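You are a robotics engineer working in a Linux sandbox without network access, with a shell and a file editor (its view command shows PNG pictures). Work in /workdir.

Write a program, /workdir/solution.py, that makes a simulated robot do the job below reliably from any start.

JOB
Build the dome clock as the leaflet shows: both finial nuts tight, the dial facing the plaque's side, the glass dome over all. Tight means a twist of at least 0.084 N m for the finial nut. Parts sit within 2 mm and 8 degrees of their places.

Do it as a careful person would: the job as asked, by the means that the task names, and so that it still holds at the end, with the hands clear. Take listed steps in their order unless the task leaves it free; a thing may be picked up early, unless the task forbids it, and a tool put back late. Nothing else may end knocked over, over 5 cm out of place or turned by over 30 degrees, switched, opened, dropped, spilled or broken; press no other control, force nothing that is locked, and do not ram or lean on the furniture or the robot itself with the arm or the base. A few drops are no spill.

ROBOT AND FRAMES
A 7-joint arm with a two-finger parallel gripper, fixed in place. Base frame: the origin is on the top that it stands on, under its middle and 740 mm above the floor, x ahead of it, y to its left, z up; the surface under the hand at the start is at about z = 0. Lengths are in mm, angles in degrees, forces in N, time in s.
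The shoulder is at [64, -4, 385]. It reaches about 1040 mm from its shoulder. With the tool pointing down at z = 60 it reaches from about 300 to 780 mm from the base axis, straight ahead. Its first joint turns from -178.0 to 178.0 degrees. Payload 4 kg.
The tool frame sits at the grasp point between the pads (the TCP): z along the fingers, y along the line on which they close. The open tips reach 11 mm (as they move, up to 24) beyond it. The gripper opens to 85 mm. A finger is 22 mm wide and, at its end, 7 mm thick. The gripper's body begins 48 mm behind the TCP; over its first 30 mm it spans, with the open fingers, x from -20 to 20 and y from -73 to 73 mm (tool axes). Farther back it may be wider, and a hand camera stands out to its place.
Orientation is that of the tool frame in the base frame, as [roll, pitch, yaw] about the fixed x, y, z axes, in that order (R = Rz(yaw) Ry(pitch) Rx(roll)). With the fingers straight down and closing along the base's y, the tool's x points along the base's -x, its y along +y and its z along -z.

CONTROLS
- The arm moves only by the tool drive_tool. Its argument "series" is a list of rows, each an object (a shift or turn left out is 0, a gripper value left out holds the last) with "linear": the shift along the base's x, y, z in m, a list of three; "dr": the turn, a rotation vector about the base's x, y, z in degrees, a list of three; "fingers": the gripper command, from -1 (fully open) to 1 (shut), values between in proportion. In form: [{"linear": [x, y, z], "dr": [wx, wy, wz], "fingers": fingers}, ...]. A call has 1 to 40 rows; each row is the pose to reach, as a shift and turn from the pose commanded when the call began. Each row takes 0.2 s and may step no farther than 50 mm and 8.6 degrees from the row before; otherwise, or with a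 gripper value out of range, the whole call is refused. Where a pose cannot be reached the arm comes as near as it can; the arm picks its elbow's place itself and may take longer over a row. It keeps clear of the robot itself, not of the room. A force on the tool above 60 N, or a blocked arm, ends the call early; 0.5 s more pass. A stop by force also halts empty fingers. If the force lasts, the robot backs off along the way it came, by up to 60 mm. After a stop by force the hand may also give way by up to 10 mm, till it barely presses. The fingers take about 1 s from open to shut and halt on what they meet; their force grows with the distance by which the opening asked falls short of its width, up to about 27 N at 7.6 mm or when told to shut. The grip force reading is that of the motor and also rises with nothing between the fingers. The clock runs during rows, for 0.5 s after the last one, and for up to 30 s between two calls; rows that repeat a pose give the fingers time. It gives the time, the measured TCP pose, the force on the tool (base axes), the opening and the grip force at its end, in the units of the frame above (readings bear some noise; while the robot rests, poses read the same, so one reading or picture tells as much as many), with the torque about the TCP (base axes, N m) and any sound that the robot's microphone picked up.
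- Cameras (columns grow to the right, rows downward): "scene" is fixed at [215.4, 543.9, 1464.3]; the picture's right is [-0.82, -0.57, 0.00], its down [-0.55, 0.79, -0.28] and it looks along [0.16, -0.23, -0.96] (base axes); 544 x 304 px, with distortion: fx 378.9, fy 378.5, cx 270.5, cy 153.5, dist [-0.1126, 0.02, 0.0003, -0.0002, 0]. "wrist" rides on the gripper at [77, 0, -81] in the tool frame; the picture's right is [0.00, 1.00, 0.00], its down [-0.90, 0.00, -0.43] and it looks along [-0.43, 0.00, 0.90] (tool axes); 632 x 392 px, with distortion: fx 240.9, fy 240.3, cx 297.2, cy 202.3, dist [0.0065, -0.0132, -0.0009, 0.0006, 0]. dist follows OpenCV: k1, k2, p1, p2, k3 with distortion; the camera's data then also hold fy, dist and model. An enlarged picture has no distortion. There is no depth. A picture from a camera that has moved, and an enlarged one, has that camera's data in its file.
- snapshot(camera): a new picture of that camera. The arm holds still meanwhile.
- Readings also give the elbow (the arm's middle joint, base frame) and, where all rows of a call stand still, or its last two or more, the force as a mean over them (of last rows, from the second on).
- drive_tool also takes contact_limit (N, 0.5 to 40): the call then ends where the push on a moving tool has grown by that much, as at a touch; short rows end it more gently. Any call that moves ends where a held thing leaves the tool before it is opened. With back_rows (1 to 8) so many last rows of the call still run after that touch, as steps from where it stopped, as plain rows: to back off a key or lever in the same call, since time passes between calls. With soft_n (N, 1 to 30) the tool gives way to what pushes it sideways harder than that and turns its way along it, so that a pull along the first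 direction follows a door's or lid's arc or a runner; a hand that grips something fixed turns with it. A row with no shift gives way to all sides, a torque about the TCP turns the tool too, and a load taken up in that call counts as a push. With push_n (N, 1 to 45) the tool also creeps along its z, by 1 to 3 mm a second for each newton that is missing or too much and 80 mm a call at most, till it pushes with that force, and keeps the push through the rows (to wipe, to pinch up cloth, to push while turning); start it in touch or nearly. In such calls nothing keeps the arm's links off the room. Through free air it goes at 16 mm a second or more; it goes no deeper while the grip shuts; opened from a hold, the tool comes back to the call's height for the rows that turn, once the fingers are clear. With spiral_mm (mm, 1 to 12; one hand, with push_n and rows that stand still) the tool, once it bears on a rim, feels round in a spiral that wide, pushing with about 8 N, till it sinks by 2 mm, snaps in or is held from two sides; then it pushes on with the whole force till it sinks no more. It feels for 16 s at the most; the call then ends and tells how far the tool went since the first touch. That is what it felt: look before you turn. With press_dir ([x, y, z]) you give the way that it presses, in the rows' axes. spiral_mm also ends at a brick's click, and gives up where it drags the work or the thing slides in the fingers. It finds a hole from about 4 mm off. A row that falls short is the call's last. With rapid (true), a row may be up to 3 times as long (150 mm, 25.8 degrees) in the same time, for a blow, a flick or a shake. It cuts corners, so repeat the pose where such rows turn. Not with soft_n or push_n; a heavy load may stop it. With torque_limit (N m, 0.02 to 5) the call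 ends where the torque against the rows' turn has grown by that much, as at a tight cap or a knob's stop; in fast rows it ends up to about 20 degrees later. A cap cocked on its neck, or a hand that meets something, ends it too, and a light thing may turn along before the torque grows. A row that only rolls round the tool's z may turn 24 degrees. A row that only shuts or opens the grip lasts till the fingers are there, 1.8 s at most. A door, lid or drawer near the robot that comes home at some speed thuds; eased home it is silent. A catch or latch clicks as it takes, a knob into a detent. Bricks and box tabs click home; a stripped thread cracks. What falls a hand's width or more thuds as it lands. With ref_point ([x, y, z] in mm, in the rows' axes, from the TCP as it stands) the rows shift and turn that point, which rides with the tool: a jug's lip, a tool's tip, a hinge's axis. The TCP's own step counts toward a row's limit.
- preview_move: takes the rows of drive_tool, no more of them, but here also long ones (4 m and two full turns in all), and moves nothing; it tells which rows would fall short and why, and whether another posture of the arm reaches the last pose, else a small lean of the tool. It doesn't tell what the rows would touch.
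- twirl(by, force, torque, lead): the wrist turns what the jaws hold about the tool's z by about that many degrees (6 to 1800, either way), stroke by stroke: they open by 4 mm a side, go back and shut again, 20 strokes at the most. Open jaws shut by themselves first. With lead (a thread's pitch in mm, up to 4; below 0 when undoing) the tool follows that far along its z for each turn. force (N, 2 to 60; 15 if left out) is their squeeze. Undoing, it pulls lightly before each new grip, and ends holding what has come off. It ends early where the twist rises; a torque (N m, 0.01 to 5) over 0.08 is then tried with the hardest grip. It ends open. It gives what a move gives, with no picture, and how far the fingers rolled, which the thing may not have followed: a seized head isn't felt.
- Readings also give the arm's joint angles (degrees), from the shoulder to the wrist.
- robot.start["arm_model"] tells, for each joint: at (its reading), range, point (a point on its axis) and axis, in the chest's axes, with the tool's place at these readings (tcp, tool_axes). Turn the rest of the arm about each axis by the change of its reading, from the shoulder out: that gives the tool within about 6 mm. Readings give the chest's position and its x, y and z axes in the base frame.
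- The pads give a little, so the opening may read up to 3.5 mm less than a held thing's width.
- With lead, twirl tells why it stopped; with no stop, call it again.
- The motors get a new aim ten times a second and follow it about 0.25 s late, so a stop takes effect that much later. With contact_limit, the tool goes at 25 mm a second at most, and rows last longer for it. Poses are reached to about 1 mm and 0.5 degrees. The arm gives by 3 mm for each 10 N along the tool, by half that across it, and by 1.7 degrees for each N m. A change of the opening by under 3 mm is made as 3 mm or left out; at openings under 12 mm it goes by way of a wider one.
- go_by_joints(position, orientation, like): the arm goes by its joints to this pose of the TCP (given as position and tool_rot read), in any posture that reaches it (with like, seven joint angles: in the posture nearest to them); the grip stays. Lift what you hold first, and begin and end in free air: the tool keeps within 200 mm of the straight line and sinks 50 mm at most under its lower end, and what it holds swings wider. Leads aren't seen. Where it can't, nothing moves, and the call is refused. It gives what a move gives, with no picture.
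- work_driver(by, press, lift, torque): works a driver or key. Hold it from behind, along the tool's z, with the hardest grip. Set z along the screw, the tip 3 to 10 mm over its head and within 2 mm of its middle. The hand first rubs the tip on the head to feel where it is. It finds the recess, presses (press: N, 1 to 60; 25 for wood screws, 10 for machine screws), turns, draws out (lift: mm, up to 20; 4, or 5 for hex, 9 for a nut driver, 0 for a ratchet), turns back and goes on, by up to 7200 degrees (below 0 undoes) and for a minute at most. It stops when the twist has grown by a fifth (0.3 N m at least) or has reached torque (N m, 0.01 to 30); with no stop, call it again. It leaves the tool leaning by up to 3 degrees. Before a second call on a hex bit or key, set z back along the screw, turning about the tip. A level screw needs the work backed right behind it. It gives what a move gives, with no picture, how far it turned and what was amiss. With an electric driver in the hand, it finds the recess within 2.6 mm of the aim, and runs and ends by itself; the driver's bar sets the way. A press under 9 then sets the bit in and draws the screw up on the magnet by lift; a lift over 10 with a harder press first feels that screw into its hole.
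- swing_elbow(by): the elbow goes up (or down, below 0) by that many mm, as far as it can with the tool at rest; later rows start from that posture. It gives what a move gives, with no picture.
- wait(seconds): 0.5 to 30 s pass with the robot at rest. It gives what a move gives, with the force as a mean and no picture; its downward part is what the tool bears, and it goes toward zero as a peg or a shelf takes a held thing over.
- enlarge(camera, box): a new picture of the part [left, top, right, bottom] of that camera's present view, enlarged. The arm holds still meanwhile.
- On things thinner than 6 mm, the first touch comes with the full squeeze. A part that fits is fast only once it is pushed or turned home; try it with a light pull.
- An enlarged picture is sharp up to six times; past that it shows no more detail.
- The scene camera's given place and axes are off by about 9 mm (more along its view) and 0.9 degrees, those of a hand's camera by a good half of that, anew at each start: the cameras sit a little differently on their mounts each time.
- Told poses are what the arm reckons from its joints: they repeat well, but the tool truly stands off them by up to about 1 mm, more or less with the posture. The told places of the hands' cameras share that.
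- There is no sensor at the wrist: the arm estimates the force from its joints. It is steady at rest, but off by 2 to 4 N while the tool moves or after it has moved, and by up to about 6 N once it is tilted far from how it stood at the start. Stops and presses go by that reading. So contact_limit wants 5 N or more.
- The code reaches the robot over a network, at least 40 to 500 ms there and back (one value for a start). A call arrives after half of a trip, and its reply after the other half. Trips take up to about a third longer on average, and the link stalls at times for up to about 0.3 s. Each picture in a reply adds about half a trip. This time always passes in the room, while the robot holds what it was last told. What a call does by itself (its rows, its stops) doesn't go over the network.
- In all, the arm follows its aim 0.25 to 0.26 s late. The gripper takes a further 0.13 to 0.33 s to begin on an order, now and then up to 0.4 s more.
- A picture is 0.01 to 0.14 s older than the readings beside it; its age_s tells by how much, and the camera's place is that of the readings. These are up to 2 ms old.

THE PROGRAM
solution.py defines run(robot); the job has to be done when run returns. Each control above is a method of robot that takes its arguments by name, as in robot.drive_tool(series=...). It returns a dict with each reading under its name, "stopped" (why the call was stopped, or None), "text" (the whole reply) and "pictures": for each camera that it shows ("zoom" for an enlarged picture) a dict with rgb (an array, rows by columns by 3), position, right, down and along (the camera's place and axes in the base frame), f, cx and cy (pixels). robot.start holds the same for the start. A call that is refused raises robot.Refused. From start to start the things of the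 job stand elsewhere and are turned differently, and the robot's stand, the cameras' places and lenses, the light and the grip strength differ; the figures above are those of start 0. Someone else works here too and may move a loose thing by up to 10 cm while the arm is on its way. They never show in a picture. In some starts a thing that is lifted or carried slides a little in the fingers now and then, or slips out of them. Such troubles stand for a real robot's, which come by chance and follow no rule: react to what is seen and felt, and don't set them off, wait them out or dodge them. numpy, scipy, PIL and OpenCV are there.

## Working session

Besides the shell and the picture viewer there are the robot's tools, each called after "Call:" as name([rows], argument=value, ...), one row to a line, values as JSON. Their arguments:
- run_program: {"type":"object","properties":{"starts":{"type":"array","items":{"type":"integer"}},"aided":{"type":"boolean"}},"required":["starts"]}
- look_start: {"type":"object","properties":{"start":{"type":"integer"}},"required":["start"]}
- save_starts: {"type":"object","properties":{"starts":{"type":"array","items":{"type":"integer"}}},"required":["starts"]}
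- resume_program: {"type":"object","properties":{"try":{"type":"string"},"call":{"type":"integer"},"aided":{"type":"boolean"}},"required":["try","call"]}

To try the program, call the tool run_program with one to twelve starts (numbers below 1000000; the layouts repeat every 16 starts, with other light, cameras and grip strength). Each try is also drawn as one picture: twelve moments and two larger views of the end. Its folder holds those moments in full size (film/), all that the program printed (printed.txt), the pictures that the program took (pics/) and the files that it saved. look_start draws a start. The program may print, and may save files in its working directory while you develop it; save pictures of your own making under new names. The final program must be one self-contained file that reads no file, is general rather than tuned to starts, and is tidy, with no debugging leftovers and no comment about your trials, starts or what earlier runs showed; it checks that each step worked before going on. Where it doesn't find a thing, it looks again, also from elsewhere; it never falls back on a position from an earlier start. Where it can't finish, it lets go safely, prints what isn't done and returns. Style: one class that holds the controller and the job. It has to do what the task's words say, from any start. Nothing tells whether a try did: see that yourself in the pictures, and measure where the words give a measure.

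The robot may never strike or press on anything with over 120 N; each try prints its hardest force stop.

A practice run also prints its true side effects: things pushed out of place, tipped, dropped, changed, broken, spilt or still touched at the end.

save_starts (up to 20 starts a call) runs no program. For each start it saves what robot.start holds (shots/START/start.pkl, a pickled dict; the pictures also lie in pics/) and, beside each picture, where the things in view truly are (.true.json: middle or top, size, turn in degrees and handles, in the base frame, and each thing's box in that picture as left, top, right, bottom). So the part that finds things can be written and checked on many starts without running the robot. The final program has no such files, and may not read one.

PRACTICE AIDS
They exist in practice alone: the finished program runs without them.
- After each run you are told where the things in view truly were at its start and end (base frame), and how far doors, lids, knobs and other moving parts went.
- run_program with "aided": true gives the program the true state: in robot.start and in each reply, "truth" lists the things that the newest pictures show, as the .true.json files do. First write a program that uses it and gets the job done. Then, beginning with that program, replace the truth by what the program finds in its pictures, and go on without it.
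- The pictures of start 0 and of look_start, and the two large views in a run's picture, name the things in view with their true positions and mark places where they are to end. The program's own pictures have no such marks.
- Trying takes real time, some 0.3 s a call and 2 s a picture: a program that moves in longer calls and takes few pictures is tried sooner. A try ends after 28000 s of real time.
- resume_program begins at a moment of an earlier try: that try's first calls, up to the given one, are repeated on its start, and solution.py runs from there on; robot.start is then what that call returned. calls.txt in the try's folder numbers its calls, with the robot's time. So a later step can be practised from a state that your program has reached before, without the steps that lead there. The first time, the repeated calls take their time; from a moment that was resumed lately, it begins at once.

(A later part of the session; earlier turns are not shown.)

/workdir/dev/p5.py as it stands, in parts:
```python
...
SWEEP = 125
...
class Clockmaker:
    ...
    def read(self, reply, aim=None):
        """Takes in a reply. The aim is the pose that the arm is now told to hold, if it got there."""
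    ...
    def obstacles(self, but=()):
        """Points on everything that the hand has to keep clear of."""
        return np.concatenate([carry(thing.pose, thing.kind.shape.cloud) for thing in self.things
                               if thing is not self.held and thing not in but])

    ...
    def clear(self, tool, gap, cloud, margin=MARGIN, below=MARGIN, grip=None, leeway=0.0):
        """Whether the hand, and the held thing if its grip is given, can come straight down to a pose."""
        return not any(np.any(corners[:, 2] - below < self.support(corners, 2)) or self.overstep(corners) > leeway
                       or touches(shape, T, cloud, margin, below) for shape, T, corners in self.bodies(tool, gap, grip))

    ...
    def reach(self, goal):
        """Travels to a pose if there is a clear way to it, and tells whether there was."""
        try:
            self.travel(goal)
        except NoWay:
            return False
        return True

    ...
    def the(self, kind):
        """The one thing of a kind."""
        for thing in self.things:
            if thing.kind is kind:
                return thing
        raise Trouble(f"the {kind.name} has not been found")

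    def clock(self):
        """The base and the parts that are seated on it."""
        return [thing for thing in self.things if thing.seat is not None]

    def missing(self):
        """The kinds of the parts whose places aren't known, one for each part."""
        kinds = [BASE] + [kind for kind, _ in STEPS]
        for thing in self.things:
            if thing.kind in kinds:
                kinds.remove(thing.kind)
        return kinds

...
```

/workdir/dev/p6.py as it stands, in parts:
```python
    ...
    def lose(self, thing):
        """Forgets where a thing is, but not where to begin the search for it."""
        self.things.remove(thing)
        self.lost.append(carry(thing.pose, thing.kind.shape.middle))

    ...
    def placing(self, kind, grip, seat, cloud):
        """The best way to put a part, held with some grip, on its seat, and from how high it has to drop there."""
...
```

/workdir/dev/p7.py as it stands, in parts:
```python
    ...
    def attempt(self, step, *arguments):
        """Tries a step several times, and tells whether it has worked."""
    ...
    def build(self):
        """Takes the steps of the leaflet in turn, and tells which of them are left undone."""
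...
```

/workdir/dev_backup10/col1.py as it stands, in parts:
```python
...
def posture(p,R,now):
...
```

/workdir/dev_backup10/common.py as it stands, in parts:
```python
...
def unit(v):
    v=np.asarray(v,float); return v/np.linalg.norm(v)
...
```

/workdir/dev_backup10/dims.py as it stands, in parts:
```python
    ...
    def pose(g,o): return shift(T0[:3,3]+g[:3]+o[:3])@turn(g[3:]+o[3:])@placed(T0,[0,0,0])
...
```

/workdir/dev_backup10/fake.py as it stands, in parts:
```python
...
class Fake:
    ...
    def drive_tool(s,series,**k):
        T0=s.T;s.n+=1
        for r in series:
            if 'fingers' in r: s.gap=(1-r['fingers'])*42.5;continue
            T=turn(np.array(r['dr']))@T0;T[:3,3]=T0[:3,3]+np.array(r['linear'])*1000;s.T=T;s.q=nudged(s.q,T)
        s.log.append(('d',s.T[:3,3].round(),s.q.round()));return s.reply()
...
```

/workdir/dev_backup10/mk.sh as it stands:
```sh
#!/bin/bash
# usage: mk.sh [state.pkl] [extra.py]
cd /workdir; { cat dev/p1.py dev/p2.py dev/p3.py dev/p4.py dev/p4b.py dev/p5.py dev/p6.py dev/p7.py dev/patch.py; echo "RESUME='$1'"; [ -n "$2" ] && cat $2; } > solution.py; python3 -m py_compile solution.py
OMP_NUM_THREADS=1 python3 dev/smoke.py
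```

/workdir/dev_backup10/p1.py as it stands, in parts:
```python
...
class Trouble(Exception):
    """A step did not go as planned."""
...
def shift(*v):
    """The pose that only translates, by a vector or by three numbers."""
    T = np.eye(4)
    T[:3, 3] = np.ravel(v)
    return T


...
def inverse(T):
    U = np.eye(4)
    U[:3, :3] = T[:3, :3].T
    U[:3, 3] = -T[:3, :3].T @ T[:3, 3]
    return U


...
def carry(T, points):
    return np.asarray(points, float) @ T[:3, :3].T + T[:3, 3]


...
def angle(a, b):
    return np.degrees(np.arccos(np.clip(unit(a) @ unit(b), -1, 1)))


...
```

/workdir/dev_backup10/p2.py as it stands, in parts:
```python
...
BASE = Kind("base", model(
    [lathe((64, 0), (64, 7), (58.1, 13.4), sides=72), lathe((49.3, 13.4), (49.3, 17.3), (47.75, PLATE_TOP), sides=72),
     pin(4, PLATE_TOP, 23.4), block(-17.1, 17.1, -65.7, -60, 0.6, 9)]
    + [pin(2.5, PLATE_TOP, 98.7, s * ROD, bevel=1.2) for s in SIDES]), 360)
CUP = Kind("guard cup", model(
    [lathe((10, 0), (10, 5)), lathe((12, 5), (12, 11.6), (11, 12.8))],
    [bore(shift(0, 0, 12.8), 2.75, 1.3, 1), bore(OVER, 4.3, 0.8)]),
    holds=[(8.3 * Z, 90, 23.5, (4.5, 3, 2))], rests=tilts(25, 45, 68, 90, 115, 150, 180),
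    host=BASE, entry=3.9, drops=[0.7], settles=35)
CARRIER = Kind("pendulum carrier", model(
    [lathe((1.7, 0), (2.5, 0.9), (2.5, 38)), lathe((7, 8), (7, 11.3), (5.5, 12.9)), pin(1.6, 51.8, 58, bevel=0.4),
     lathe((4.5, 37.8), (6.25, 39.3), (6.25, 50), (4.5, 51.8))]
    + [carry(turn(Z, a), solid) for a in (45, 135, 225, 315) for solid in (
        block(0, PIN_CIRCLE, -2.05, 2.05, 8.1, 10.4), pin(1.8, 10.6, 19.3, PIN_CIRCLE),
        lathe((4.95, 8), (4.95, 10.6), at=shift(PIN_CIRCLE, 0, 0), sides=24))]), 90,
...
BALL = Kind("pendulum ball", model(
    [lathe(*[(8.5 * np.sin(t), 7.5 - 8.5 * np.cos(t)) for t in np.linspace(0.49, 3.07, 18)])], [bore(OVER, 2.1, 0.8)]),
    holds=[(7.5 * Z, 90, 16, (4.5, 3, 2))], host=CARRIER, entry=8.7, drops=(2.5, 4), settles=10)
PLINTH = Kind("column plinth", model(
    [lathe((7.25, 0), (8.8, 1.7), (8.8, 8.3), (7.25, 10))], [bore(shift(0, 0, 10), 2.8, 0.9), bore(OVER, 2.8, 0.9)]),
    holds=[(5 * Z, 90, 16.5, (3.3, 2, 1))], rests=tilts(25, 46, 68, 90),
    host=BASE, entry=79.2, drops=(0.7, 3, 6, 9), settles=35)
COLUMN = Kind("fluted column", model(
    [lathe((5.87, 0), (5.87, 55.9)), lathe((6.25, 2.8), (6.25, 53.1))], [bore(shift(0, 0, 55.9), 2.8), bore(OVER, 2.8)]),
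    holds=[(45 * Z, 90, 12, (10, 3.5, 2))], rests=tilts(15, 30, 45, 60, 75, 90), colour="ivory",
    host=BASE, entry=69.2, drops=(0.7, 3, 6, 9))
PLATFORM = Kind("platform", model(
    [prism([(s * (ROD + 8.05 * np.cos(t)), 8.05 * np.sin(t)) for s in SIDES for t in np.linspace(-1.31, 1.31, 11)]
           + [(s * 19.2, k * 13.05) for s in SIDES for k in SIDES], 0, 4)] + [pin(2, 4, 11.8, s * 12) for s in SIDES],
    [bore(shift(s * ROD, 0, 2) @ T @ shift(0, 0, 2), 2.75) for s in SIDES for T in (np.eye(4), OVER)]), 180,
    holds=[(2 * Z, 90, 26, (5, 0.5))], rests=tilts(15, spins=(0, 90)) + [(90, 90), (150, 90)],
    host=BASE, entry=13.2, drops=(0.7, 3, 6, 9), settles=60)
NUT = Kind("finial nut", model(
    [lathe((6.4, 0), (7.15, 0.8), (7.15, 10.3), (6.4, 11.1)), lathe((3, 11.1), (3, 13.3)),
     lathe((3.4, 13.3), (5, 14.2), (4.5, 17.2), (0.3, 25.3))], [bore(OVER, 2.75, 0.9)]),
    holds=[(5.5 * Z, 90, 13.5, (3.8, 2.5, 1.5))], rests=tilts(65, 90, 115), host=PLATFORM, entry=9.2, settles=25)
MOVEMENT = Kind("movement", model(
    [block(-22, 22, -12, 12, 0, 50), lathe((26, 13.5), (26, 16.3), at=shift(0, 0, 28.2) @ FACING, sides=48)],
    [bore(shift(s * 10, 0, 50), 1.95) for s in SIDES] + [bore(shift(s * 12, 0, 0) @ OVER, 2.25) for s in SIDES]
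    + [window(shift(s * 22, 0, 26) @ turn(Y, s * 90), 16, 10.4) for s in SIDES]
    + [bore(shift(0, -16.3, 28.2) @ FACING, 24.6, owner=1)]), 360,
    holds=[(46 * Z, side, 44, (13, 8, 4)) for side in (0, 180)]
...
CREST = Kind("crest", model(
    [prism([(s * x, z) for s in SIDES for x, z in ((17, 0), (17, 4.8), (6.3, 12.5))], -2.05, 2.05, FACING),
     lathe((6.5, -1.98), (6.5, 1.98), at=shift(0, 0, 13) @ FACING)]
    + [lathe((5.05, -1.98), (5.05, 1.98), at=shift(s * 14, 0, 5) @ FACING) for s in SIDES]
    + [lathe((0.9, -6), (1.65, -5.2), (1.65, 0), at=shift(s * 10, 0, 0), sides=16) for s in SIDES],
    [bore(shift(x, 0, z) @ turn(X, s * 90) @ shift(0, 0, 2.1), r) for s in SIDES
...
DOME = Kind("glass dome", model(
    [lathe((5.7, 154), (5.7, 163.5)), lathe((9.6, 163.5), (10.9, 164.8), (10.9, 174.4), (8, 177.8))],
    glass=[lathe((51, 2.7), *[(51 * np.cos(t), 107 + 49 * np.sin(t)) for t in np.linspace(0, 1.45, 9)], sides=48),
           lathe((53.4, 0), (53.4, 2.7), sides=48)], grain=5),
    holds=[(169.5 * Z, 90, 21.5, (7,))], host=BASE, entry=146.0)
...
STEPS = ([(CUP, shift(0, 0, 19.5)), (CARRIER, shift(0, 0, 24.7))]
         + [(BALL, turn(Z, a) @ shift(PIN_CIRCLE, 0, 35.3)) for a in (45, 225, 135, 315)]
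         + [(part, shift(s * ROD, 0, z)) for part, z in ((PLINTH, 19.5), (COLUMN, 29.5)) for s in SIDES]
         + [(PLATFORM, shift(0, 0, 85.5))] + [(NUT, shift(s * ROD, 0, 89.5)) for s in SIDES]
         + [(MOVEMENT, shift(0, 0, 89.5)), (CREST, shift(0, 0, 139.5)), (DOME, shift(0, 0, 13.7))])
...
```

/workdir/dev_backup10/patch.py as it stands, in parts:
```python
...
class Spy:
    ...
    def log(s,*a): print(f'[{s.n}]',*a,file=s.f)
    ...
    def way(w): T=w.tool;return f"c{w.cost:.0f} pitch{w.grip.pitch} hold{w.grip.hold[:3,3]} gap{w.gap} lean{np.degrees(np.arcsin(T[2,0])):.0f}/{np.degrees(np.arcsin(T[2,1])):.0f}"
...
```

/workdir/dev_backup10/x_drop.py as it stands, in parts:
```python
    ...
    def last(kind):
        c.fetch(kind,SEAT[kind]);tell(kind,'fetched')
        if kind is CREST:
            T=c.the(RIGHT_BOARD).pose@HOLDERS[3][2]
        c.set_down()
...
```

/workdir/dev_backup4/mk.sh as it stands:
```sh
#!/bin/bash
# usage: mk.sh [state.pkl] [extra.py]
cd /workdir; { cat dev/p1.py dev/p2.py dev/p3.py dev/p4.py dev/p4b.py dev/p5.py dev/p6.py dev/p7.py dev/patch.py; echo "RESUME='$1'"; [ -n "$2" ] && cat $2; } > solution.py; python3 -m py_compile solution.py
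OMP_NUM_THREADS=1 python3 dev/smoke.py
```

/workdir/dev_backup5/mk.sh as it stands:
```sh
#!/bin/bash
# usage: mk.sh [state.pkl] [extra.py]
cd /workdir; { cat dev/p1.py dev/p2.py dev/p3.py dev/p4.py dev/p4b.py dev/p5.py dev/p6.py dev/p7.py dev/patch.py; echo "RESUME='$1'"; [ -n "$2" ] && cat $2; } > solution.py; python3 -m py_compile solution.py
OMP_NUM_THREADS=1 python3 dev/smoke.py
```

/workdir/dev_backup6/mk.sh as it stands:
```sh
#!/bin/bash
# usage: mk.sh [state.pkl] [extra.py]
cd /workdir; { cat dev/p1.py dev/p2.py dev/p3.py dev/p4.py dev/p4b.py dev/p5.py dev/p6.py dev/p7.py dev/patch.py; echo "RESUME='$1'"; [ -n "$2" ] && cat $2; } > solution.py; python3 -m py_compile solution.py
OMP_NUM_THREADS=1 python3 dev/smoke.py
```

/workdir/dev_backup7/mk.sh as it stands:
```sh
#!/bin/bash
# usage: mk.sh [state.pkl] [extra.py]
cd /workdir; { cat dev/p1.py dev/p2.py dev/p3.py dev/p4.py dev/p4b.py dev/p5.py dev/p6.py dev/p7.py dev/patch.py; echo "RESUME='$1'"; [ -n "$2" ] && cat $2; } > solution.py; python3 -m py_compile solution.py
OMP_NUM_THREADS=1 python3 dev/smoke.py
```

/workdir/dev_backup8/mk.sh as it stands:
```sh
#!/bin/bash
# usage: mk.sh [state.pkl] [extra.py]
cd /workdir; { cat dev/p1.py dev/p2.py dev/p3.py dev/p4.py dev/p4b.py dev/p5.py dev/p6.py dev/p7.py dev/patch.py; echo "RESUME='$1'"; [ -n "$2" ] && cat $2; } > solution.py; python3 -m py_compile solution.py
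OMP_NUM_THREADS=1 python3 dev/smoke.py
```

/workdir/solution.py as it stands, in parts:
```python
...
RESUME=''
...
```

```bash
cd /workdir; grep -n "SWEEP" runs/038_start227/log.txt; N=$(grep SWEEP runs/038_start227/log.txt | head -1 | sed 's/\[\([0-9]*\)\].*/\1/'); dev/lg 038_start227 $((N-2)) $((N+130)) '==|!!|twirl|fit|recog|NEWPOS|STOP' 200; dev/lg 038_start227 $((N+130)) 2000 '== (pick|insert|square|assemble)|!!|SEATED|STOP' 170
```

```text
210:[347] == SWEEP 125.0
[347] recognise [332 335 338 341 344 347] ball [493.35 173.09 27.37] tilt 167 share 0.40
[347] == make_room cpu 221
[347] == SWEEP 125.0
[357] fit refit carrier [354 357] d [-0.06 0.44 0.09] w [ 0. 0. -0.32] share 0.61 len 201
[361] NEWPOS ball [527. 168. 44.] tilt 0 nearest old 13 tool [509. 156. 87.]
[361] NEWPOS ball [477. 160. 28.] tilt 116 nearest old 20 tool [509. 156. 87.]
[361] NEWPOS ball [490. 143. 44.] tilt 0 nearest old 21 tool [509. 156. 87.]
[361] NEWPOS ball [496. 174. 44.] tilt 0 nearest old 13 tool [509. 156. 87.]
[361] . twirl 0 {'by': -125 'force': 15 'torque': 0.07} [507 155 87] [179 0 -25] F [0 1 -0] g 18 q [16 48 -4 101 6 31 -50]
[370] fit refit base [366 370] d [-0.42 0.28 0.08] w [-0.01 -0.02 -0 ] share 0.76 len 804
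[370] fit refit carrier [366 370] d [-0.21 -0.61 -0.03] w [ 0. -0.13 -0.48] share 0.64 len 208
[370] !! TROUBLE in make_room the hand cannot get at the ball
[370] !! TROUBLE in assemble the hand cannot get at the ball
[370] == recover cpu 288
[370] == assemble ball cpu 288
[370] == search cpu 288
[384] == scan_clock cpu 289
[406] recognise [387 390 393 396 399 406] ball [477. 160.45 27.09] tilt 153 share 0.47
[406] == pick ball [479.85 158 21.12] tilt 27 c120 pitch-20 hold[-9.57 0. 29 ] gap22 lean-4/-13 cpu 299
[415] fit refit ball [412 415] d [-0.07 0.15 -0.44] w [ 0. 0. -0.] share 0.62 len 29
[420] fit settle ball [420] d [-0.31 0.36 -0.08] w [-0. -0. 0.] share 0.72 len 25
[420] == set_down cpu 300
[425] NEWPOS ball [436. 304. 8.] tilt 106 nearest old 145 tool [441. 300. 32.]
[439] recognise [431 435 439] ball [436.44 303.31 8.09] tilt 0 share 0.75
[439] == examine_ball cpu 302
[472] fit refit ball [442 446 450 454 458 463 469 472] d [-0.02 -0.15 0.27] w [0. 0. 0.] share 0.68 len 38
[472] == pick ball [431.96 308.21 11.15] tilt 116 c173 pitch-105 hold[-7.24 0. 18.01] gap25 lean-11/0 cpu 306
[544] == pick ball [418.64 343.25 11.06] tilt 116 c173 pitch-110 hold[-10.55 0. 17.39] gap25 lean-6/0 cpu 314
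[618] == pick ball [396.42 387 6.01] tilt 77 c93 pitch-70 hold[-14.05 0. 24.02] gap25 lean-7/0 cpu 321
[696] == pick ball [359.74 399.71 -0.05] tilt 0 c24 pitch0 hold[-7. 0. 27.45] gap25 lean0/0 cpu 334
[713] == insert ball cpu 334
[731] SEATED ball True [0 0.52 0.28] [ 0.13 -0. 0. ]
[731] == assemble column plinth cpu 335
[731] == square_carrier cpu 335
[761] == pick column plinth [536.19 38.33 0.13] tilt 0 c23 pitch0 hold[-3 0. 26.14] gap25 lean-0/-0 cpu 341
[775] == insert column plinth cpu 341
[790] SEATED column plinth True [-0.37 0.39 0.13] [ 0.68 -0.56 0. ]
```

```bash
cd /workdir; cat dev/x_drop2.py; ls dev/x_*; ls runs | sed 's/_start.*//' | uniq -c | tail -12 | tr '\n' ' '
```

```text
def main(c):
    spy=c.robot;rng=np.random.default_rng(int(abs(c.tool[0,3]*977+c.lens['f']*1000)))
    early=[CUP,CARRIER,BALL,PLINTH,COLUMN,NUT]
    todo=[early[i] for i in rng.permutation(6)[:3]]+[k for k,p in((PLATFORM,.7),(MOVEMENT,.6),(CREST,.9),(DOME,.6)) if rng.random()<p]
    spy.log('DROPTEST plan',[k.name for k in todo]);ins=c.insert
    def insert(seat):
        kind=c.held.kind;thing=c.held
        if kind not in todo: return ins(seat)
        todo.remove(kind);base=c.the(BASE).pose;cloud=c.obstacles();opts=[];v=0*X
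        if kind in early:
            for _ in range(600):
                q=carry(base,rng.uniform(20,42)*heading(rng.uniform(0,360))+Z*(19.5+rng.uniform(8,70)))
                T=turn(Z,rng.uniform(0,360))@c.aim;P=T@c.grip.hold
                T=shift(q-carry(P,kind.shape.middle)*[1,1,0]-Z*lowest(kind.shape,P))@T
                if posture(T,c.joints)[0] is not None and c.clear(T,c.gap+14,cloud,6,6,grip=c.grip): opts.append(T);break
            v=heading(rng.uniform(0,360))*3
        else:
            p=thing.pose[:3,3];top=seat[2,3]+kind.entry+20
            for _ in range(60):
                s=rng.uniform(.1,.6 if kind is DOME else 1);q=p+(base[:3,3]-p)*s+np.r_[rng.normal(0,20,2),0];q[2]=25+s*(top-25)*rng.uniform(.6,1.1)*(.5 if kind is DOME else 1)
                T=shift(q-p)@c.aim;v=unit((base[:3,3]-q)*[1,1,0])*30
                if posture(T,c.joints)[0] is not None and c.clear(T,60,cloud,grip=c.grip) and c.clear(shift(v)@T,60,cloud,grip=c.grip): opts.append(T);break
        if not opts or not c.reach(opts[0]): spy.log('DROPTEST no room',kind.name);return ins(seat)
        spy.log('DROPTEST drop',kind.name,carry(inverse(base),thing.pose[:3,3]));g=float(np.clip(1-(c.gap+14)/42.5,-1,1));c.held=c.grip=None
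        rows=[{'linear':(v*k/3000).tolist(),'fingers':g} for k in(1,2,3)]
        c.read(spy.drive_tool(series=rows),shift(v)@c.aim);c.lose(thing);c.withdraw();c.open_to(85);c.search()
        spy.log('DROPTEST truth',kind.name,[(carry(inverse(base),t['centre']).round(),t['tilt']) for t in spy.truth if kind.name.split()[-1]==t['name'].split()[-1] and np.linalg.norm((t['centre']-thing.pose[:3,3])[:2])<150],
                'found',[(carry(inverse(base)@t.pose,kind.shape.middle).round(),round(angle(t.pose[:3,2],Z))) for t in c.things[-1:] if t.kind is kind and kind not in c.missing()])
        raise Trouble('test drop of the '+kind.name)
    c.insert=insert;s0=c.search;count=[0]
    def search():
        s0();count[0]=count[0]+1 if c.missing() else 0
        if count[0]>3: spy.log('DROPTEST give up',[k.name for k in c.missing()]);print('gave up',[k.name for k in c.missing()]);raise SystemExit
    c.search=search
    if not RESUME: return c.build()
    steps=STEPS[len(c.clock())-1:]
    if c.held or c.lost: c.attempt(c.recover)
    while steps and c.attempt(c.assemble,*steps[0]): steps.pop(0)
    c.attempt(c.retire);print('left',len(steps))
dev/x_drop.py
dev/x_drop2.py
dev/x_mid.py
dev/x_one.py
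dev/x_plate.py
      8 027       6 028       1 029       8 030      12 031       1 032      12 033      12 034      12 035      12 036      12 037       1 038 
```

```bash
cd /workdir && cat > dev/x_drop3.py <<'E'
def main(c):
    spy=c.robot;rng=np.random.default_rng(int(abs(c.tool[0,3]*977+c.lens['f']*1000)))
    P={CUP:.2,CARRIER:.4,BALL:.45,PLINTH:.6,COLUMN:.35,PLATFORM:.5,NUT:.7,MOVEMENT:.4,CREST:.8,DOME:.25}
    done=set();ins=c.insert
    def insert(seat):
        kind=c.held.kind;thing=c.held;key=(kind.name,seat.tobytes())
        if key in done or rng.random()>P[kind]: done.add(key);return ins(seat)
        done.add(key);base=c.the(BASE).pose;cloud=c.obstacles();way=c.placing(kind,c.grip,seat,cloud)
        if way.cost==np.inf: return ins(seat)
        above=shift(Z*(kind.entry+9-way.drop))@way.tool;u=unit((c.aim[:3,3]-above[:3,3])*[1,1,0]);T=None
        for _ in range(60):
            d=rng.uniform(4,55)*(2.5 if kind is DOME else 1);U=shift(d*u+np.r_[rng.normal(0,4,2),rng.uniform(0,30)])@above;v=-u*min(d,rng.uniform(3,25))
            if posture(U,c.joints)[0] is not None and all(c.clear(shift(v*k)@U,c.gap+14,cloud,5,5,grip=c.grip) for k in(0,.5,1)): T=U;break
        if T is None or not c.reach(T): spy.log('DROPTEST no room',kind.name);return ins(seat)
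        spy.log('DROPTEST drop',kind.name,carry(inverse(base),thing.pose[:3,3]));g=float(np.clip(1-(c.gap+14)/42.5,-1,1));c.held=c.grip=None
        rows=[{'linear':(v*k/3000).tolist(),'fingers':g} for k in(1,2,3)]
        c.read(spy.drive_tool(series=rows),shift(v)@c.aim);c.lose(thing);last[0]=thing
        raise Trouble('test drop of the '+kind.name)
    c.insert=insert;s0=c.search;count=[0,0];last=[None]
    def search():
        s0();count[0]=count[0]+1 if c.missing() else 0
        if last[0]:
            kind=last[0].kind;base=c.the(BASE).pose;last[0]=None
            spy.log('DROPTEST truth',kind.name,[(carry(inverse(base),t['centre']).round(),t['tilt']) for t in spy.truth if kind.name.split()[-1]==t['name'].split()[-1] and np.linalg.norm((t['centre']-base[:3,3])[:2])<150],
                'found',[(carry(inverse(base)@t.pose,kind.shape.middle).round(),round(angle(t.pose[:3,2],Z))) for t in c.things[-1:] if t.kind is kind and kind not in c.missing()])
        if count[0]>3: spy.log('DROPTEST give up',[k.name for k in c.missing()]);print('gave up',[k.name for k in c.missing()]);raise SystemExit
    c.search=search;m=c.sweep;mr=c.make_room;cf=c.confirm
    def sweep(d): spy.log('== SWEEP',d);m(d)
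    def make_room(t):
        count[1]+=1
        if count[1]>4: print('gave up getting at',t.kind.name);raise SystemExit
        mr(t)
    def confirm(*a): cf(*a);count[1]=0
    c.sweep,c.make_room,c.confirm=sweep,make_room,confirm
    if not RESUME: return c.build()
    steps=STEPS[len(c.clock())-1:]
    if c.held or c.lost: c.attempt(c.recover)
    while steps and c.attempt(c.assemble,*steps[0]): steps.pop(0)
    c.attempt(c.retire);print('left',len(steps))
E
bash dev/mk.sh "" dev/x_drop3.py
```

```text
(no output)
```

Call:
run_program(starts=[206,211,213,214,218,219,223,228], aided=true)

```text
start 206: the program ran to its end; ended at 4391 s after 2386 calls; force stops 0; side effects: none; picture: runs/039_start206/film.png
truly, at the start (base frame, mm): dome clock base middle [569.0, 95.0, 50.0], turned -164.0 degrees; guard cup middle [414.0, 230.0, 7.0], turned 52.0 degrees; pendulum carrier middle [359.0, 172.0, 29.0], turned -88.0 degrees; pendulum ball middle [554.0, 396.0, 8.0], turned -121.0 degrees; pendulum ball middle [602.0, 344.0, 17.0], turned 83.0 degrees; pendulum ball middle [492.0, 273.0, 8.0], turned 74.0 degrees; pendulum ball middle [615.0, -34.0, 8.0], turned -154.0 degrees; fluted column middle [773.0, 245.0, 37.0], turned -142.0 degrees; fluted column middle [714.0, 199.0, 37.0], turned -142.0 degrees; clock platform middle [393.0, 18.0, 25.0], turned -135.0 degrees; dome clock movement middle [375.0, -172.0, 27.0], turned -125.0 degrees; dial crest middle [404.0, -56.0, 27.0], turned -135.0 degrees; glass dome middle [251.0, -135.0, 89.0], turned -120.0 degrees; finial nut middle [285.0, 113.0, 7.0], turned -48.0 degrees; finial nut middle [495.0, -85.0, 16.0], turned -91.0 degrees; movement parts board middle [414.0,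 -4.0, 11.0], turned -135.0 degrees
truly, at the end (base frame, mm): dome clock base middle [569.0, 95.0, 50.0], turned -164.0 degrees; guard cup middle [575.0, 95.0, 29.0], turned 11.0 degrees; pendulum carrier middle [592.0, 62.0, 45.0], turned 25.0 degrees; pendulum ball middle [572.0, 68.0, 57.0], turned -157.0 degrees; pendulum ball middle [604.0, 72.0, 28.0], turned 37.0 degrees; pendulum ball middle [600.0, 81.0, 57.0], turned -172.0 degrees; pendulum ball middle [576.0, 59.0, 28.0], turned -153.0 degrees; column plinth middle [606.0, 105.0, 25.0], turned 15.0 degrees; fluted column middle [606.0, 105.0, 58.0], turned -78.0 degrees; column plinth middle [532.0, 84.0, 25.0], turned 43.0 degrees; fluted column middle [532.0, 84.0, 58.0], turned -158.0 degrees; clock platform middle [566.0, 7.0, 6.0], turned 10.0 degrees; dome clock movement middle [375.0, -172.0, 27.0], turned -125.0 degrees; dial crest middle [404.0, -56.0, 27.0], turned -135.0 degrees; glass dome middle [251.0, -135.0, 89.0], turned -120.0 degrees; finial nut middle [285.0, 113.0, 7.0], turned -48.0 degrees
A mishap: test drop of the pendulum carrier.
A mishap: the pendulum ball is no longer where it was.
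A mishap: test drop of the pendulum ball.
A mishap: test drop of the pendulum ball.
A mishap: the pendulum ball slipped out of the fingers.
A mishap: the column plinth slipped out of the fingers.
A mishap: test drop of the column plinth.
A mishap: the column plinth slipped out of the fingers.
A mishap: test drop of the platform.
A mishap: the clock is not where it was.
A mishap: the clock is not where it was.
A mishap: the clock is not where it was.
A mishap: the clock is not where it was.
A mishap: the clock is not where it was.
A mishap: the clock is not where it was.
A mishap: the clock is not where it was.
A mishap: the clock is not where it was.
A mishap: the clock is not where it was.
A mishap: the clock is not where it was.
A mishap: the clock is not where it was.
Not fitted: platform, finial nut, finial nut, movement, crest, glass dome.
MB 267 calls 2386 cpu 462

start 211: the program ran to its end; ended at 4459 s after 1798 calls; force stops 0; side effects: none; picture: runs/039_start211/film.png
truly, at the start (base frame, mm): dome clock base middle [509.0, 156.0, 50.0], turned -135.0 degrees; guard cup middle [664.0, 113.0, 7.0], turned 167.0 degrees; pendulum carrier middle [455.0, 252.0, 29.0], turned -54.0 degrees; pendulum ball middle [450.0, 318.0, 8.0], turned 164.0 degrees; pendulum ball middle [756.0, 441.0, 8.0], turned -71.0 degrees; pendulum ball middle [710.0, 151.0, 8.0], turned -7.0 degrees; pendulum ball middle [690.0, 268.0, 17.0], turned 154.0 degrees; column plinth middle [412.0, 485.0, 5.0], turned -125.0 degrees; fluted column middle [760.0, 300.0, 37.0], turned -133.0 degrees; column plinth middle [536.0, 38.0, 5.0], turned -47.0 degrees; fluted column middle [709.0, 246.0, 37.0], turned -133.0 degrees; clock platform middle [356.0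, 40.0, 25.0], turned -140.0 degrees; dome clock movement middle [294.0, 272.0, 27.0], turned 11.0 degrees; dial crest middle [362.0, -34.0, 27.0], turned -140.0 degrees; glass dome middle [262.0, -114.0, 89.0], turned -113.0 degrees; finial nut middle [389.0, -93.0, 16.0], turned 47.0 degrees
truly, at the end (base frame, mm): dome clock base middle [509.0, 156.0, 50.0], turned -135.0 degrees; guard cup middle [510.0, 155.0, 27.0], turned -178.0 degrees; pendulum carrier middle [510.0, 155.0, 54.0], turned 135.0 degrees; pendulum ball middle [510.0, 133.0, 44.0], turned 89.0 degrees; pendulum ball middle [532.0, 155.0, 44.0], turned 96.0 degrees; column plinth middle [537.0, 183.0, 25.0], turned 75.0 degrees; fluted column middle [537.0, 182.0, 58.0], turned 53.0 degrees; column plinth middle [482.0, 127.0, 25.0], turned -74.0 degrees; fluted column middle [482.0, 127.0, 58.0], turned -132.0 degrees; clock platform middle [510.0, 155.0, 91.0], turned -135.0 degrees; dome clock movement middle [508.0, 156.0, 117.0], turned -135.0 degrees; dial crest middle [510.0, 155.0, 146.0], turned -135.0 degrees; glass dome middle [510.0, 155.0, 103.0], turned -68.0 degrees; finial nut middle [537.0, 183.0, 102.0], turned -90.0 degrees; finial nut middle [482.0, 128.0, 102.0], turned -2.0 degrees; leaflet middle [706.0, -41.0, 133.0], turned -135.0 degrees
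A mishap: test drop of the pendulum carrier.
A mishap: the pendulum ball is no longer where it was.
A mishap: test drop of the column plinth.
A mishap: test drop of the fluted column.
A mishap: test drop of the platform.
A mishap: test drop of the finial nut.
A mishap: test drop of the crest.
The clock is built.
MB 271 calls 1798 cpu 391

start 213: the program ran to its end; ended at 1155 s after 666 calls; force stops 0; side effects: none; picture: runs/039_start213/film.png
truly, at the start (base frame, mm): dome clock base middle [464.0, 123.0, 50.0], turned -133.0 degrees; guard cup middle [539.0, 199.0, 12.0], turned 6.0 degrees; pendulum carrier middle [678.0, 251.0, 38.0], turned -141.0 degrees; pendulum ball middle [754.0, 149.0, 8.0], turned -28.0 degrees; pendulum ball middle [308.0, 163.0, 8.0], turned -166.0 degrees; pendulum ball middle [602.0, 375.0, 17.0], turned -21.0 degrees; pendulum ball middle [608.0, 81.0, 8.0], turned 120.0 degrees; column plinth middle [436.0, 340.0, 5.0], turned 35.0 degrees; fluted column middle [743.0, 260.0, 37.0], turned -118.0 degrees; column plinth middle [535.0, 375.0, 5.0], turned 31.0 degrees; fluted column middle [708.0, 194.0, 37.0], turned -118.0 degrees; clock platform middle [350.0, -11.0, 25.0], turned -133.0 degrees; dome clock movement middle [354.0, 221.0, 27.0], turned -122.0 degrees; dial crest middle [364.0, -84.0, 27.0], turned -133.0 degrees; glass dome middle [288.0, -243.0, 89.0], turned 161.0 degrees; finial nut middle [450.0, -140.0, 7.0], turned -159.0 degrees
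truly, at the end (base frame, mm): dome clock base middle [464.0, 123.0, 50.0], turned -133.0 degrees; guard cup middle [464.0, 123.0, 27.0], turned -110.0 degrees; pendulum carrier middle [471.0, 126.0, 62.0], turned -129.0 degrees; pendulum ball middle [754.0, 149.0, 8.0], turned -28.0 degrees; pendulum ball middle [308.0, 163.0, 8.0], turned -166.0 degrees; pendulum ball middle [602.0, 375.0, 17.0], turned -21.0 degrees; pendulum ball middle [608.0, 81.0, 8.0], turned 120.0 degrees; column plinth middle [436.0, 340.0, 5.0], turned 35.0 degrees; fluted column middle [743.0, 260.0, 37.0], turned -118.0 degrees; column plinth middle [535.0, 375.0, 5.0], turned 31.0 degrees; fluted column middle [708.0, 194.0, 37.0], turned -118.0 degrees; clock platform middle [350.0, -11.0, 25.0], turned -133.0 degrees; dome clock movement middle [354.0, 221.0, 27.0], turned -122.0 degrees; glass dome middle [288.0, -243.0, 89.0], turned 161.0 degrees; finial nut middle [538.0, -8.0, 7.0], turned -23.0 degrees; movement parts board middle [372.0, -31.0, 11.0], turned -133.0 degrees
A mishap: test drop of the pendulum carrier.
A mishap: no pendulum carrier was found.
A mishap: no pendulum carrier was found.
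gave up ['pendulum carrier']
MB 256 calls 666 cpu 503

start 214: the program ran to its end; ended at 5612 s after 2878 calls; force stops 0; side effects: none; picture: runs/039_start214/film.png
truly, at the start (base frame, mm): dome clock base middle [566.0, 101.0, 50.0], turned -134.0 degrees; guard cup middle [719.0, 129.0, 11.0], turned -43.0 degrees; pendulum carrier middle [518.0, 354.0, 29.0], turned 139.0 degrees; pendulum ball middle [776.0, 391.0, 8.0], turned 124.0 degrees; pendulum ball middle [764.0, 353.0, 8.0], turned -13.0 degrees; pendulum ball middle [530.0, 340.0, 8.0], turned 45.0 degrees; pendulum ball middle [627.0, 432.0, 8.0], turned 117.0 degrees; column plinth middle [653.0, 271.0, 14.0], turned -10.0 degrees; fluted column middle [774.0, 237.0, 37.0], turned -135.0 degrees; column plinth middle [450.0, 363.0, 5.0], turned 168.0 degrees; fluted column middle [721.0, 184.0, 37.0], turned -135.0 degrees; clock platform middle [325.0, 52.0, 25.0], turned -131.0 degrees; dome clock movement middle [680.0, 59.0, 27.0], turned -21.0 degrees; dial crest middle [341.0, -20.0, 27.0], turned -131.0 degrees; glass dome middle [241.0, -147.0, 89.0], turned -40.0 degrees; finial nut middle [475.0, 295.0, 7.0], turned -122.0 degrees
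truly, at the end (base frame, mm): dome clock base middle [566.0, 101.0, 50.0], turned -135.0 degrees; guard cup middle [567.0, 100.0, 27.0], turned 131.0 degrees; pendulum carrier middle [567.0, 100.0, 54.0], turned 135.0 degrees; pendulum ball middle [545.0, 100.0, 44.0], turned 83.0 degrees; pendulum ball middle [567.0, 122.0, 44.0], turned 56.0 degrees; pendulum ball middle [567.0, 78.0, 44.0], turned -61.0 degrees; pendulum ball middle [589.0, 100.0, 44.0], turned 147.0 degrees; column plinth middle [539.0, 73.0, 25.0], turned -22.0 degrees; fluted column middle [539.0, 73.0, 58.0], turned -75.0 degrees; column plinth middle [595.0, 129.0, 25.0], turned -164.0 degrees; fluted column middle [558.0, 93.0, 40.0], turned -175.0 degrees; clock platform middle [325.0, 52.0, 25.0], turned -131.0 degrees; dome clock movement middle [680.0, 59.0, 27.0], turned -21.0 degrees; dial crest middle [341.0, -20.0, 27.0], turned -131.0 degrees; glass dome middle [241.0, -147.0, 89.0], turned -40.0 degrees; finial nut middle [477.0, 297.0, 7.0], turned -118.0 degrees
A mishap: test drop of the pendulum carrier.
A mishap: the pendulum ball is no longer where it was.
A mishap: test drop of the column plinth.
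A mishap: test drop of the fluted column.
A mishap: the hand cannot get at the fluted column.
A mishap: the hand cannot get at the fluted column.
A mishap: the hand cannot get at the fluted column.
A mishap: no fluted column was found.
A mishap: no fluted column was found.
gave up ['fluted column']
MB 261 calls 2878 cpu 1238

start 218: the program ran to its end; ended at 3459 s after 1700 calls; force stops 0; side effects: none; picture: runs/039_start218/film.png
truly, at the start (base frame, mm): dome clock base middle [486.0, 269.0, 50.0], turned 0.0 degrees; guard cup middle [89.0, 344.0, 7.0], turned -58.0 degrees; pendulum carrier middle [534.0, 160.0, 29.0], turned -151.0 degrees; pendulum ball middle [318.0, 283.0, 17.0], turned 62.0 degrees; pendulum ball middle [478.0, 357.0, 8.0], turned 73.0 degrees; pendulum ball middle [376.0, 412.0, 17.0], turned 16.0 degrees; column plinth middle [368.0, 73.0, 5.0], turned 117.0 degrees; fluted column middle [246.0, 417.0, 37.0], turned -8.0 degrees; column plinth middle [278.0, 140.0, 5.0], turned 21.0 degrees; fluted column middle [320.0, 407.0, 37.0], turned -8.0 degrees; clock platform middle [663.0, 232.0, 25.0], turned 0.0 degrees; dome clock movement middle [736.0, 168.0, 36.0], turned -4.0 degrees; dial crest middle [707.0, 292.0, 27.0], turned 0.0 degrees; glass dome middle [855.0, 197.0, 89.0], turned 31.0 degrees; finial nut middle [685.0, 420.0, 7.0], turned -150.0 degrees; finial nut middle [575.0, 386.0, 7.0], turned 16.0 degrees
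truly, at the end (base frame, mm): dome clock base middle [486.0, 269.0, 50.0], turned 0.0 degrees; guard cup middle [486.0, 269.0, 27.0], turned -45.0 degrees; pendulum carrier middle [486.0, 269.0, 54.0], turned 179.0 degrees; pendulum ball middle [470.0, 285.0, 44.0], turned 8.0 degrees; pendulum ball middle [501.0, 253.0, 44.0], turned 73.0 degrees; pendulum ball middle [502.0, 284.0, 44.0], turned 88.0 degrees; pendulum ball middle [470.0, 254.0, 44.0], turned -92.0 degrees; column plinth middle [525.0, 270.0, 25.0], turned -171.0 degrees; fluted column middle [447.0, 269.0, 58.0], turned -37.0 degrees; column plinth middle [447.0, 269.0, 25.0], turned 170.0 degrees; fluted column middle [525.0, 270.0, 58.0], turned -86.0 degrees; clock platform middle [486.0, 270.0, 91.0], turned 0.0 degrees; dome clock movement middle [736.0, 168.0, 36.0], turned -4.0 degrees; dial crest middle [707.0, 292.0, 27.0], turned 0.0 degrees; glass dome middle [855.0, 197.0, 89.0], turned 31.0 degrees; finial nut middle [685.0, 420.0, 7.0], turned -150.0 degrees
A mishap: test drop of the pendulum ball.
A mishap: test drop of the column plinth.
A mishap: test drop of the fluted column.
A mishap: test drop of the finial nut.
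A mishap: the hand cannot get at the pendulum carrier.
A mishap: the hand cannot get at the pendulum carrier.
A mishap: the hand cannot get at the pendulum carrier.
A mishap: the hand cannot get at the pendulum carrier.
gave up getting at finial nut
MB 264 calls 1700 cpu 660

start 219: the program ran to its end; ended at 4187 s after 2142 calls; force stops 0; side effects: dc plinth0 on the floor; picture: runs/039_start219/film.png
truly, at the start (base frame, mm): dome clock base middle [507.0, 145.0, 50.0], turned -120.0 degrees; guard cup middle [491.0, 307.0, 10.0], turned -58.0 degrees; pendulum carrier middle [327.0, 297.0, 29.0], turned 43.0 degrees; pendulum ball middle [485.0, 390.0, 8.0], turned 54.0 degrees; pendulum ball middle [544.0, 484.0, 8.0], turned -158.0 degrees; pendulum ball middle [694.0, 277.0, 17.0], turned 50.0 degrees; pendulum ball middle [680.0, 173.0, 8.0], turned 3.0 degrees; column plinth middle [645.0, 500.0, 5.0], turned -144.0 degrees; fluted column middle [704.0, 308.0, 37.0], turned -135.0 degrees; column plinth middle [643.0, 294.0, 14.0], turned 16.0 degrees; fluted column middle [650.0, 255.0, 37.0], turned -135.0 degrees; clock platform middle [322.0, 88.0, 25.0], turned -135.0 degrees; dome clock movement middle [461.0, -30.0, 15.0], turned 27.0 degrees; dial crest middle [333.0, 15.0, 27.0], turned -135.0 degrees; glass dome middle [276.0, -157.0, 89.0], turned -56.0 degrees; finial nut middle [441.0, 407.0, 7.0], turned -120.0 degrees
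truly, at the end (base frame, mm): dome clock base middle [507.0, 145.0, 50.0], turned -120.0 degrees; guard cup middle [508.0, 144.0, 27.0], turned -75.0 degrees; pendulum carrier middle [508.0, 144.0, 54.0], turned -30.0 degrees; pendulum ball middle [530.0, 150.0, 44.0], turned 14.0 degrees; pendulum ball middle [487.0, 138.0, 44.0], turned 129.0 degrees; pendulum ball middle [503.0, 166.0, 44.0], turned -12.0 degrees; pendulum ball middle [514.0, 123.0, 44.0], turned -77.0 degrees; fluted column middle [704.0, 308.0, 37.0], turned -135.0 degrees; column plinth middle [488.0, 111.0, 25.0], turned -30.0 degrees; fluted column middle [651.0, 255.0, 37.0], turned -135.0 degrees; clock platform middle [322.0, 88.0, 25.0], turned -135.0 degrees; dome clock movement middle [461.0, -30.0, 15.0], turned 27.0 degrees; glass dome middle [276.0, -157.0, 89.0], turned -56.0 degrees; finial nut middle [441.0, 407.0, 7.0], turned -120.0 degrees; finial nut middle [242.0, 168.0, 7.0], turned -15.0 degrees; movement parts board middle [343.0, 67.0, 11.0], turned -135.0 degrees
A mishap: test drop of the pendulum ball.
A mishap: test drop of the pendulum ball.
A mishap: test drop of the pendulum ball.
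A mishap: the ball is no longer where it was.
A mishap: test drop of the column plinth.
A mishap: no column plinth was found.
A mishap: no column plinth was found.
gave up ['column plinth']
MB 264 calls 2142 cpu 453

start 223: the program ran to its end; ended at 5273 s after 2313 calls; force stops 0; side effects: none; picture: runs/039_start223/film.png
truly, at the start (base frame, mm): dome clock base middle [455.0, 37.0, 50.0], turned -131.0 degrees; guard cup middle [660.0, 72.0, 7.0], turned -49.0 degrees; pendulum carrier middle [579.0, 267.0, 36.0], turned -2.0 degrees; pendulum ball middle [557.0, 380.0, 8.0], turned 106.0 degrees; pendulum ball middle [499.0, 168.0, 8.0], turned 46.0 degrees; pendulum ball middle [579.0, -2.0, 8.0], turned 80.0 degrees; pendulum ball middle [587.0, -48.0, 8.0], turned 49.0 degrees; column plinth middle [524.0, -34.0, 5.0], turned 80.0 degrees; fluted column middle [679.0, 239.0, 37.0], turned -119.0 degrees; column plinth middle [506.0, 258.0, 14.0], turned 67.0 degrees; fluted column middle [642.0, 174.0, 37.0], turned -119.0 degrees; clock platform middle [322.0, -53.0, 25.0], turned -135.0 degrees; dome clock movement middle [363.0, 182.0, 27.0], turned -168.0 degrees; dial crest middle [333.0, -127.0, 27.0], turned -135.0 degrees; glass dome middle [228.0, -219.0, 89.0], turned 61.0 degrees; finial nut middle [381.0, -257.0, 7.0], turned -6.0 degrees
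truly, at the end (base frame, mm): dome clock base middle [456.0, 37.0, 50.0], turned -132.0 degrees; pendulum ball middle [435.0, 36.0, 44.0], turned 63.0 degrees; pendulum ball middle [459.0, 15.0, 44.0], turned -27.0 degrees; pendulum ball middle [455.0, 59.0, 44.0], turned -179.0 degrees; column plinth middle [430.0, 7.0, 25.0], turned 18.0 degrees; fluted column middle [430.0, 8.0, 58.0], turned -138.0 degrees; clock platform middle [457.0, 37.0, 91.0], turned -132.0 degrees; dome clock movement middle [455.0, 39.0, 117.0], turned -131.0 degrees; dial crest middle [457.0, 37.0, 146.0], turned 49.0 degrees; glass dome middle [457.0, 36.0, 103.0], turned 121.0 degrees; finial nut middle [430.0, 8.0, 102.0], turned 139.0 degrees; movement parts board middle [343.0, -74.0, 11.0], turned -135.0 degrees; leaflet middle [662.0, -158.0, 133.0], turned -134.0 degrees; pendulum parts board middle [583.0, 242.0, 13.0], turned -119.0 degrees
A mishap: the guard cup is no longer where it was.
A mishap: test drop of the pendulum carrier.
A mishap: test drop of the pendulum ball.
A mishap: test drop of the pendulum ball.
A mishap: test drop of the column plinth.
A mishap: test drop of the finial nut.
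A mishap: test drop of the finial nut.
A mishap: test drop of the crest.
The clock is built.
MB 267 calls 2313 cpu 521

start 228: the program ran to its end; ended at 1085 s after 634 calls; force stops 0; side effects: none; picture: runs/039_start228/film.png
truly, at the start (base frame, mm): dome clock base middle [532.0, 75.0, 50.0], turned 42.0 degrees; guard cup middle [820.0, 252.0, 7.0], turned -10.0 degrees; pendulum carrier middle [488.0, 311.0, 29.0], turned 64.0 degrees; pendulum ball middle [428.0, 189.0, 8.0], turned 170.0 degrees; pendulum ball middle [512.0, 215.0, 8.0], turned 100.0 degrees; pendulum ball middle [801.0, 261.0, 8.0], turned -174.0 degrees; pendulum ball middle [660.0, 206.0, 17.0], turned -30.0 degrees; column plinth middle [594.0, 251.0, 14.0], turned -126.0 degrees; fluted column middle [744.0, 191.0, 37.0], turned -136.0 degrees; column plinth middle [621.0, 15.0, 5.0], turned -27.0 degrees; fluted column middle [690.0, 139.0, 37.0], turned -136.0 degrees; clock platform middle [377.0, -22.0, 25.0], turned -136.0 degrees; dome clock movement middle [406.0, 145.0, 27.0], turned -35.0 degrees; dial crest middle [387.0, -96.0, 27.0], turned -136.0 degrees; glass dome middle [216.0, -156.0, 89.0], turned -118.0 degrees; finial nut middle [287.0, 164.0, 7.0], turned -66.0 degrees
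truly, at the end (base frame, mm): dome clock base middle [532.0, 75.0, 50.0], turned 42.0 degrees; guard cup middle [532.0, 76.0, 27.0], turned -144.0 degrees; pendulum carrier middle [531.0, 85.0, 62.0], turned 42.0 degrees; pendulum ball middle [428.0, 189.0, 8.0], turned 170.0 degrees; pendulum ball middle [512.0, 215.0, 8.0], turned 100.0 degrees; pendulum ball middle [801.0, 261.0, 8.0], turned -172.0 degrees; pendulum ball middle [660.0, 206.0, 17.0], turned -30.0 degrees; column plinth middle [594.0, 251.0, 14.0], turned -126.0 degrees; fluted column middle [744.0, 191.0, 37.0], turned -136.0 degrees; column plinth middle [621.0, 15.0, 5.0], turned -27.0 degrees; fluted column middle [690.0, 139.0, 37.0], turned -136.0 degrees; clock platform middle [377.0, -22.0, 25.0], turned -136.0 degrees; dome clock movement middle [406.0, 145.0, 27.0], turned -35.0 degrees; glass dome middle [216.0, -156.0, 89.0], turned -118.0 degrees; finial nut middle [287.0, 164.0, 7.0], turned -66.0 degrees; finial nut middle [199.0, 160.0, 7.0], turned 10.0 degrees
A mishap: test drop of the pendulum carrier.
A mishap: no pendulum carrier was found.
A mishap: no pendulum carrier was found.
gave up ['pendulum carrier']
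MB 257 calls 634 cpu 515
```

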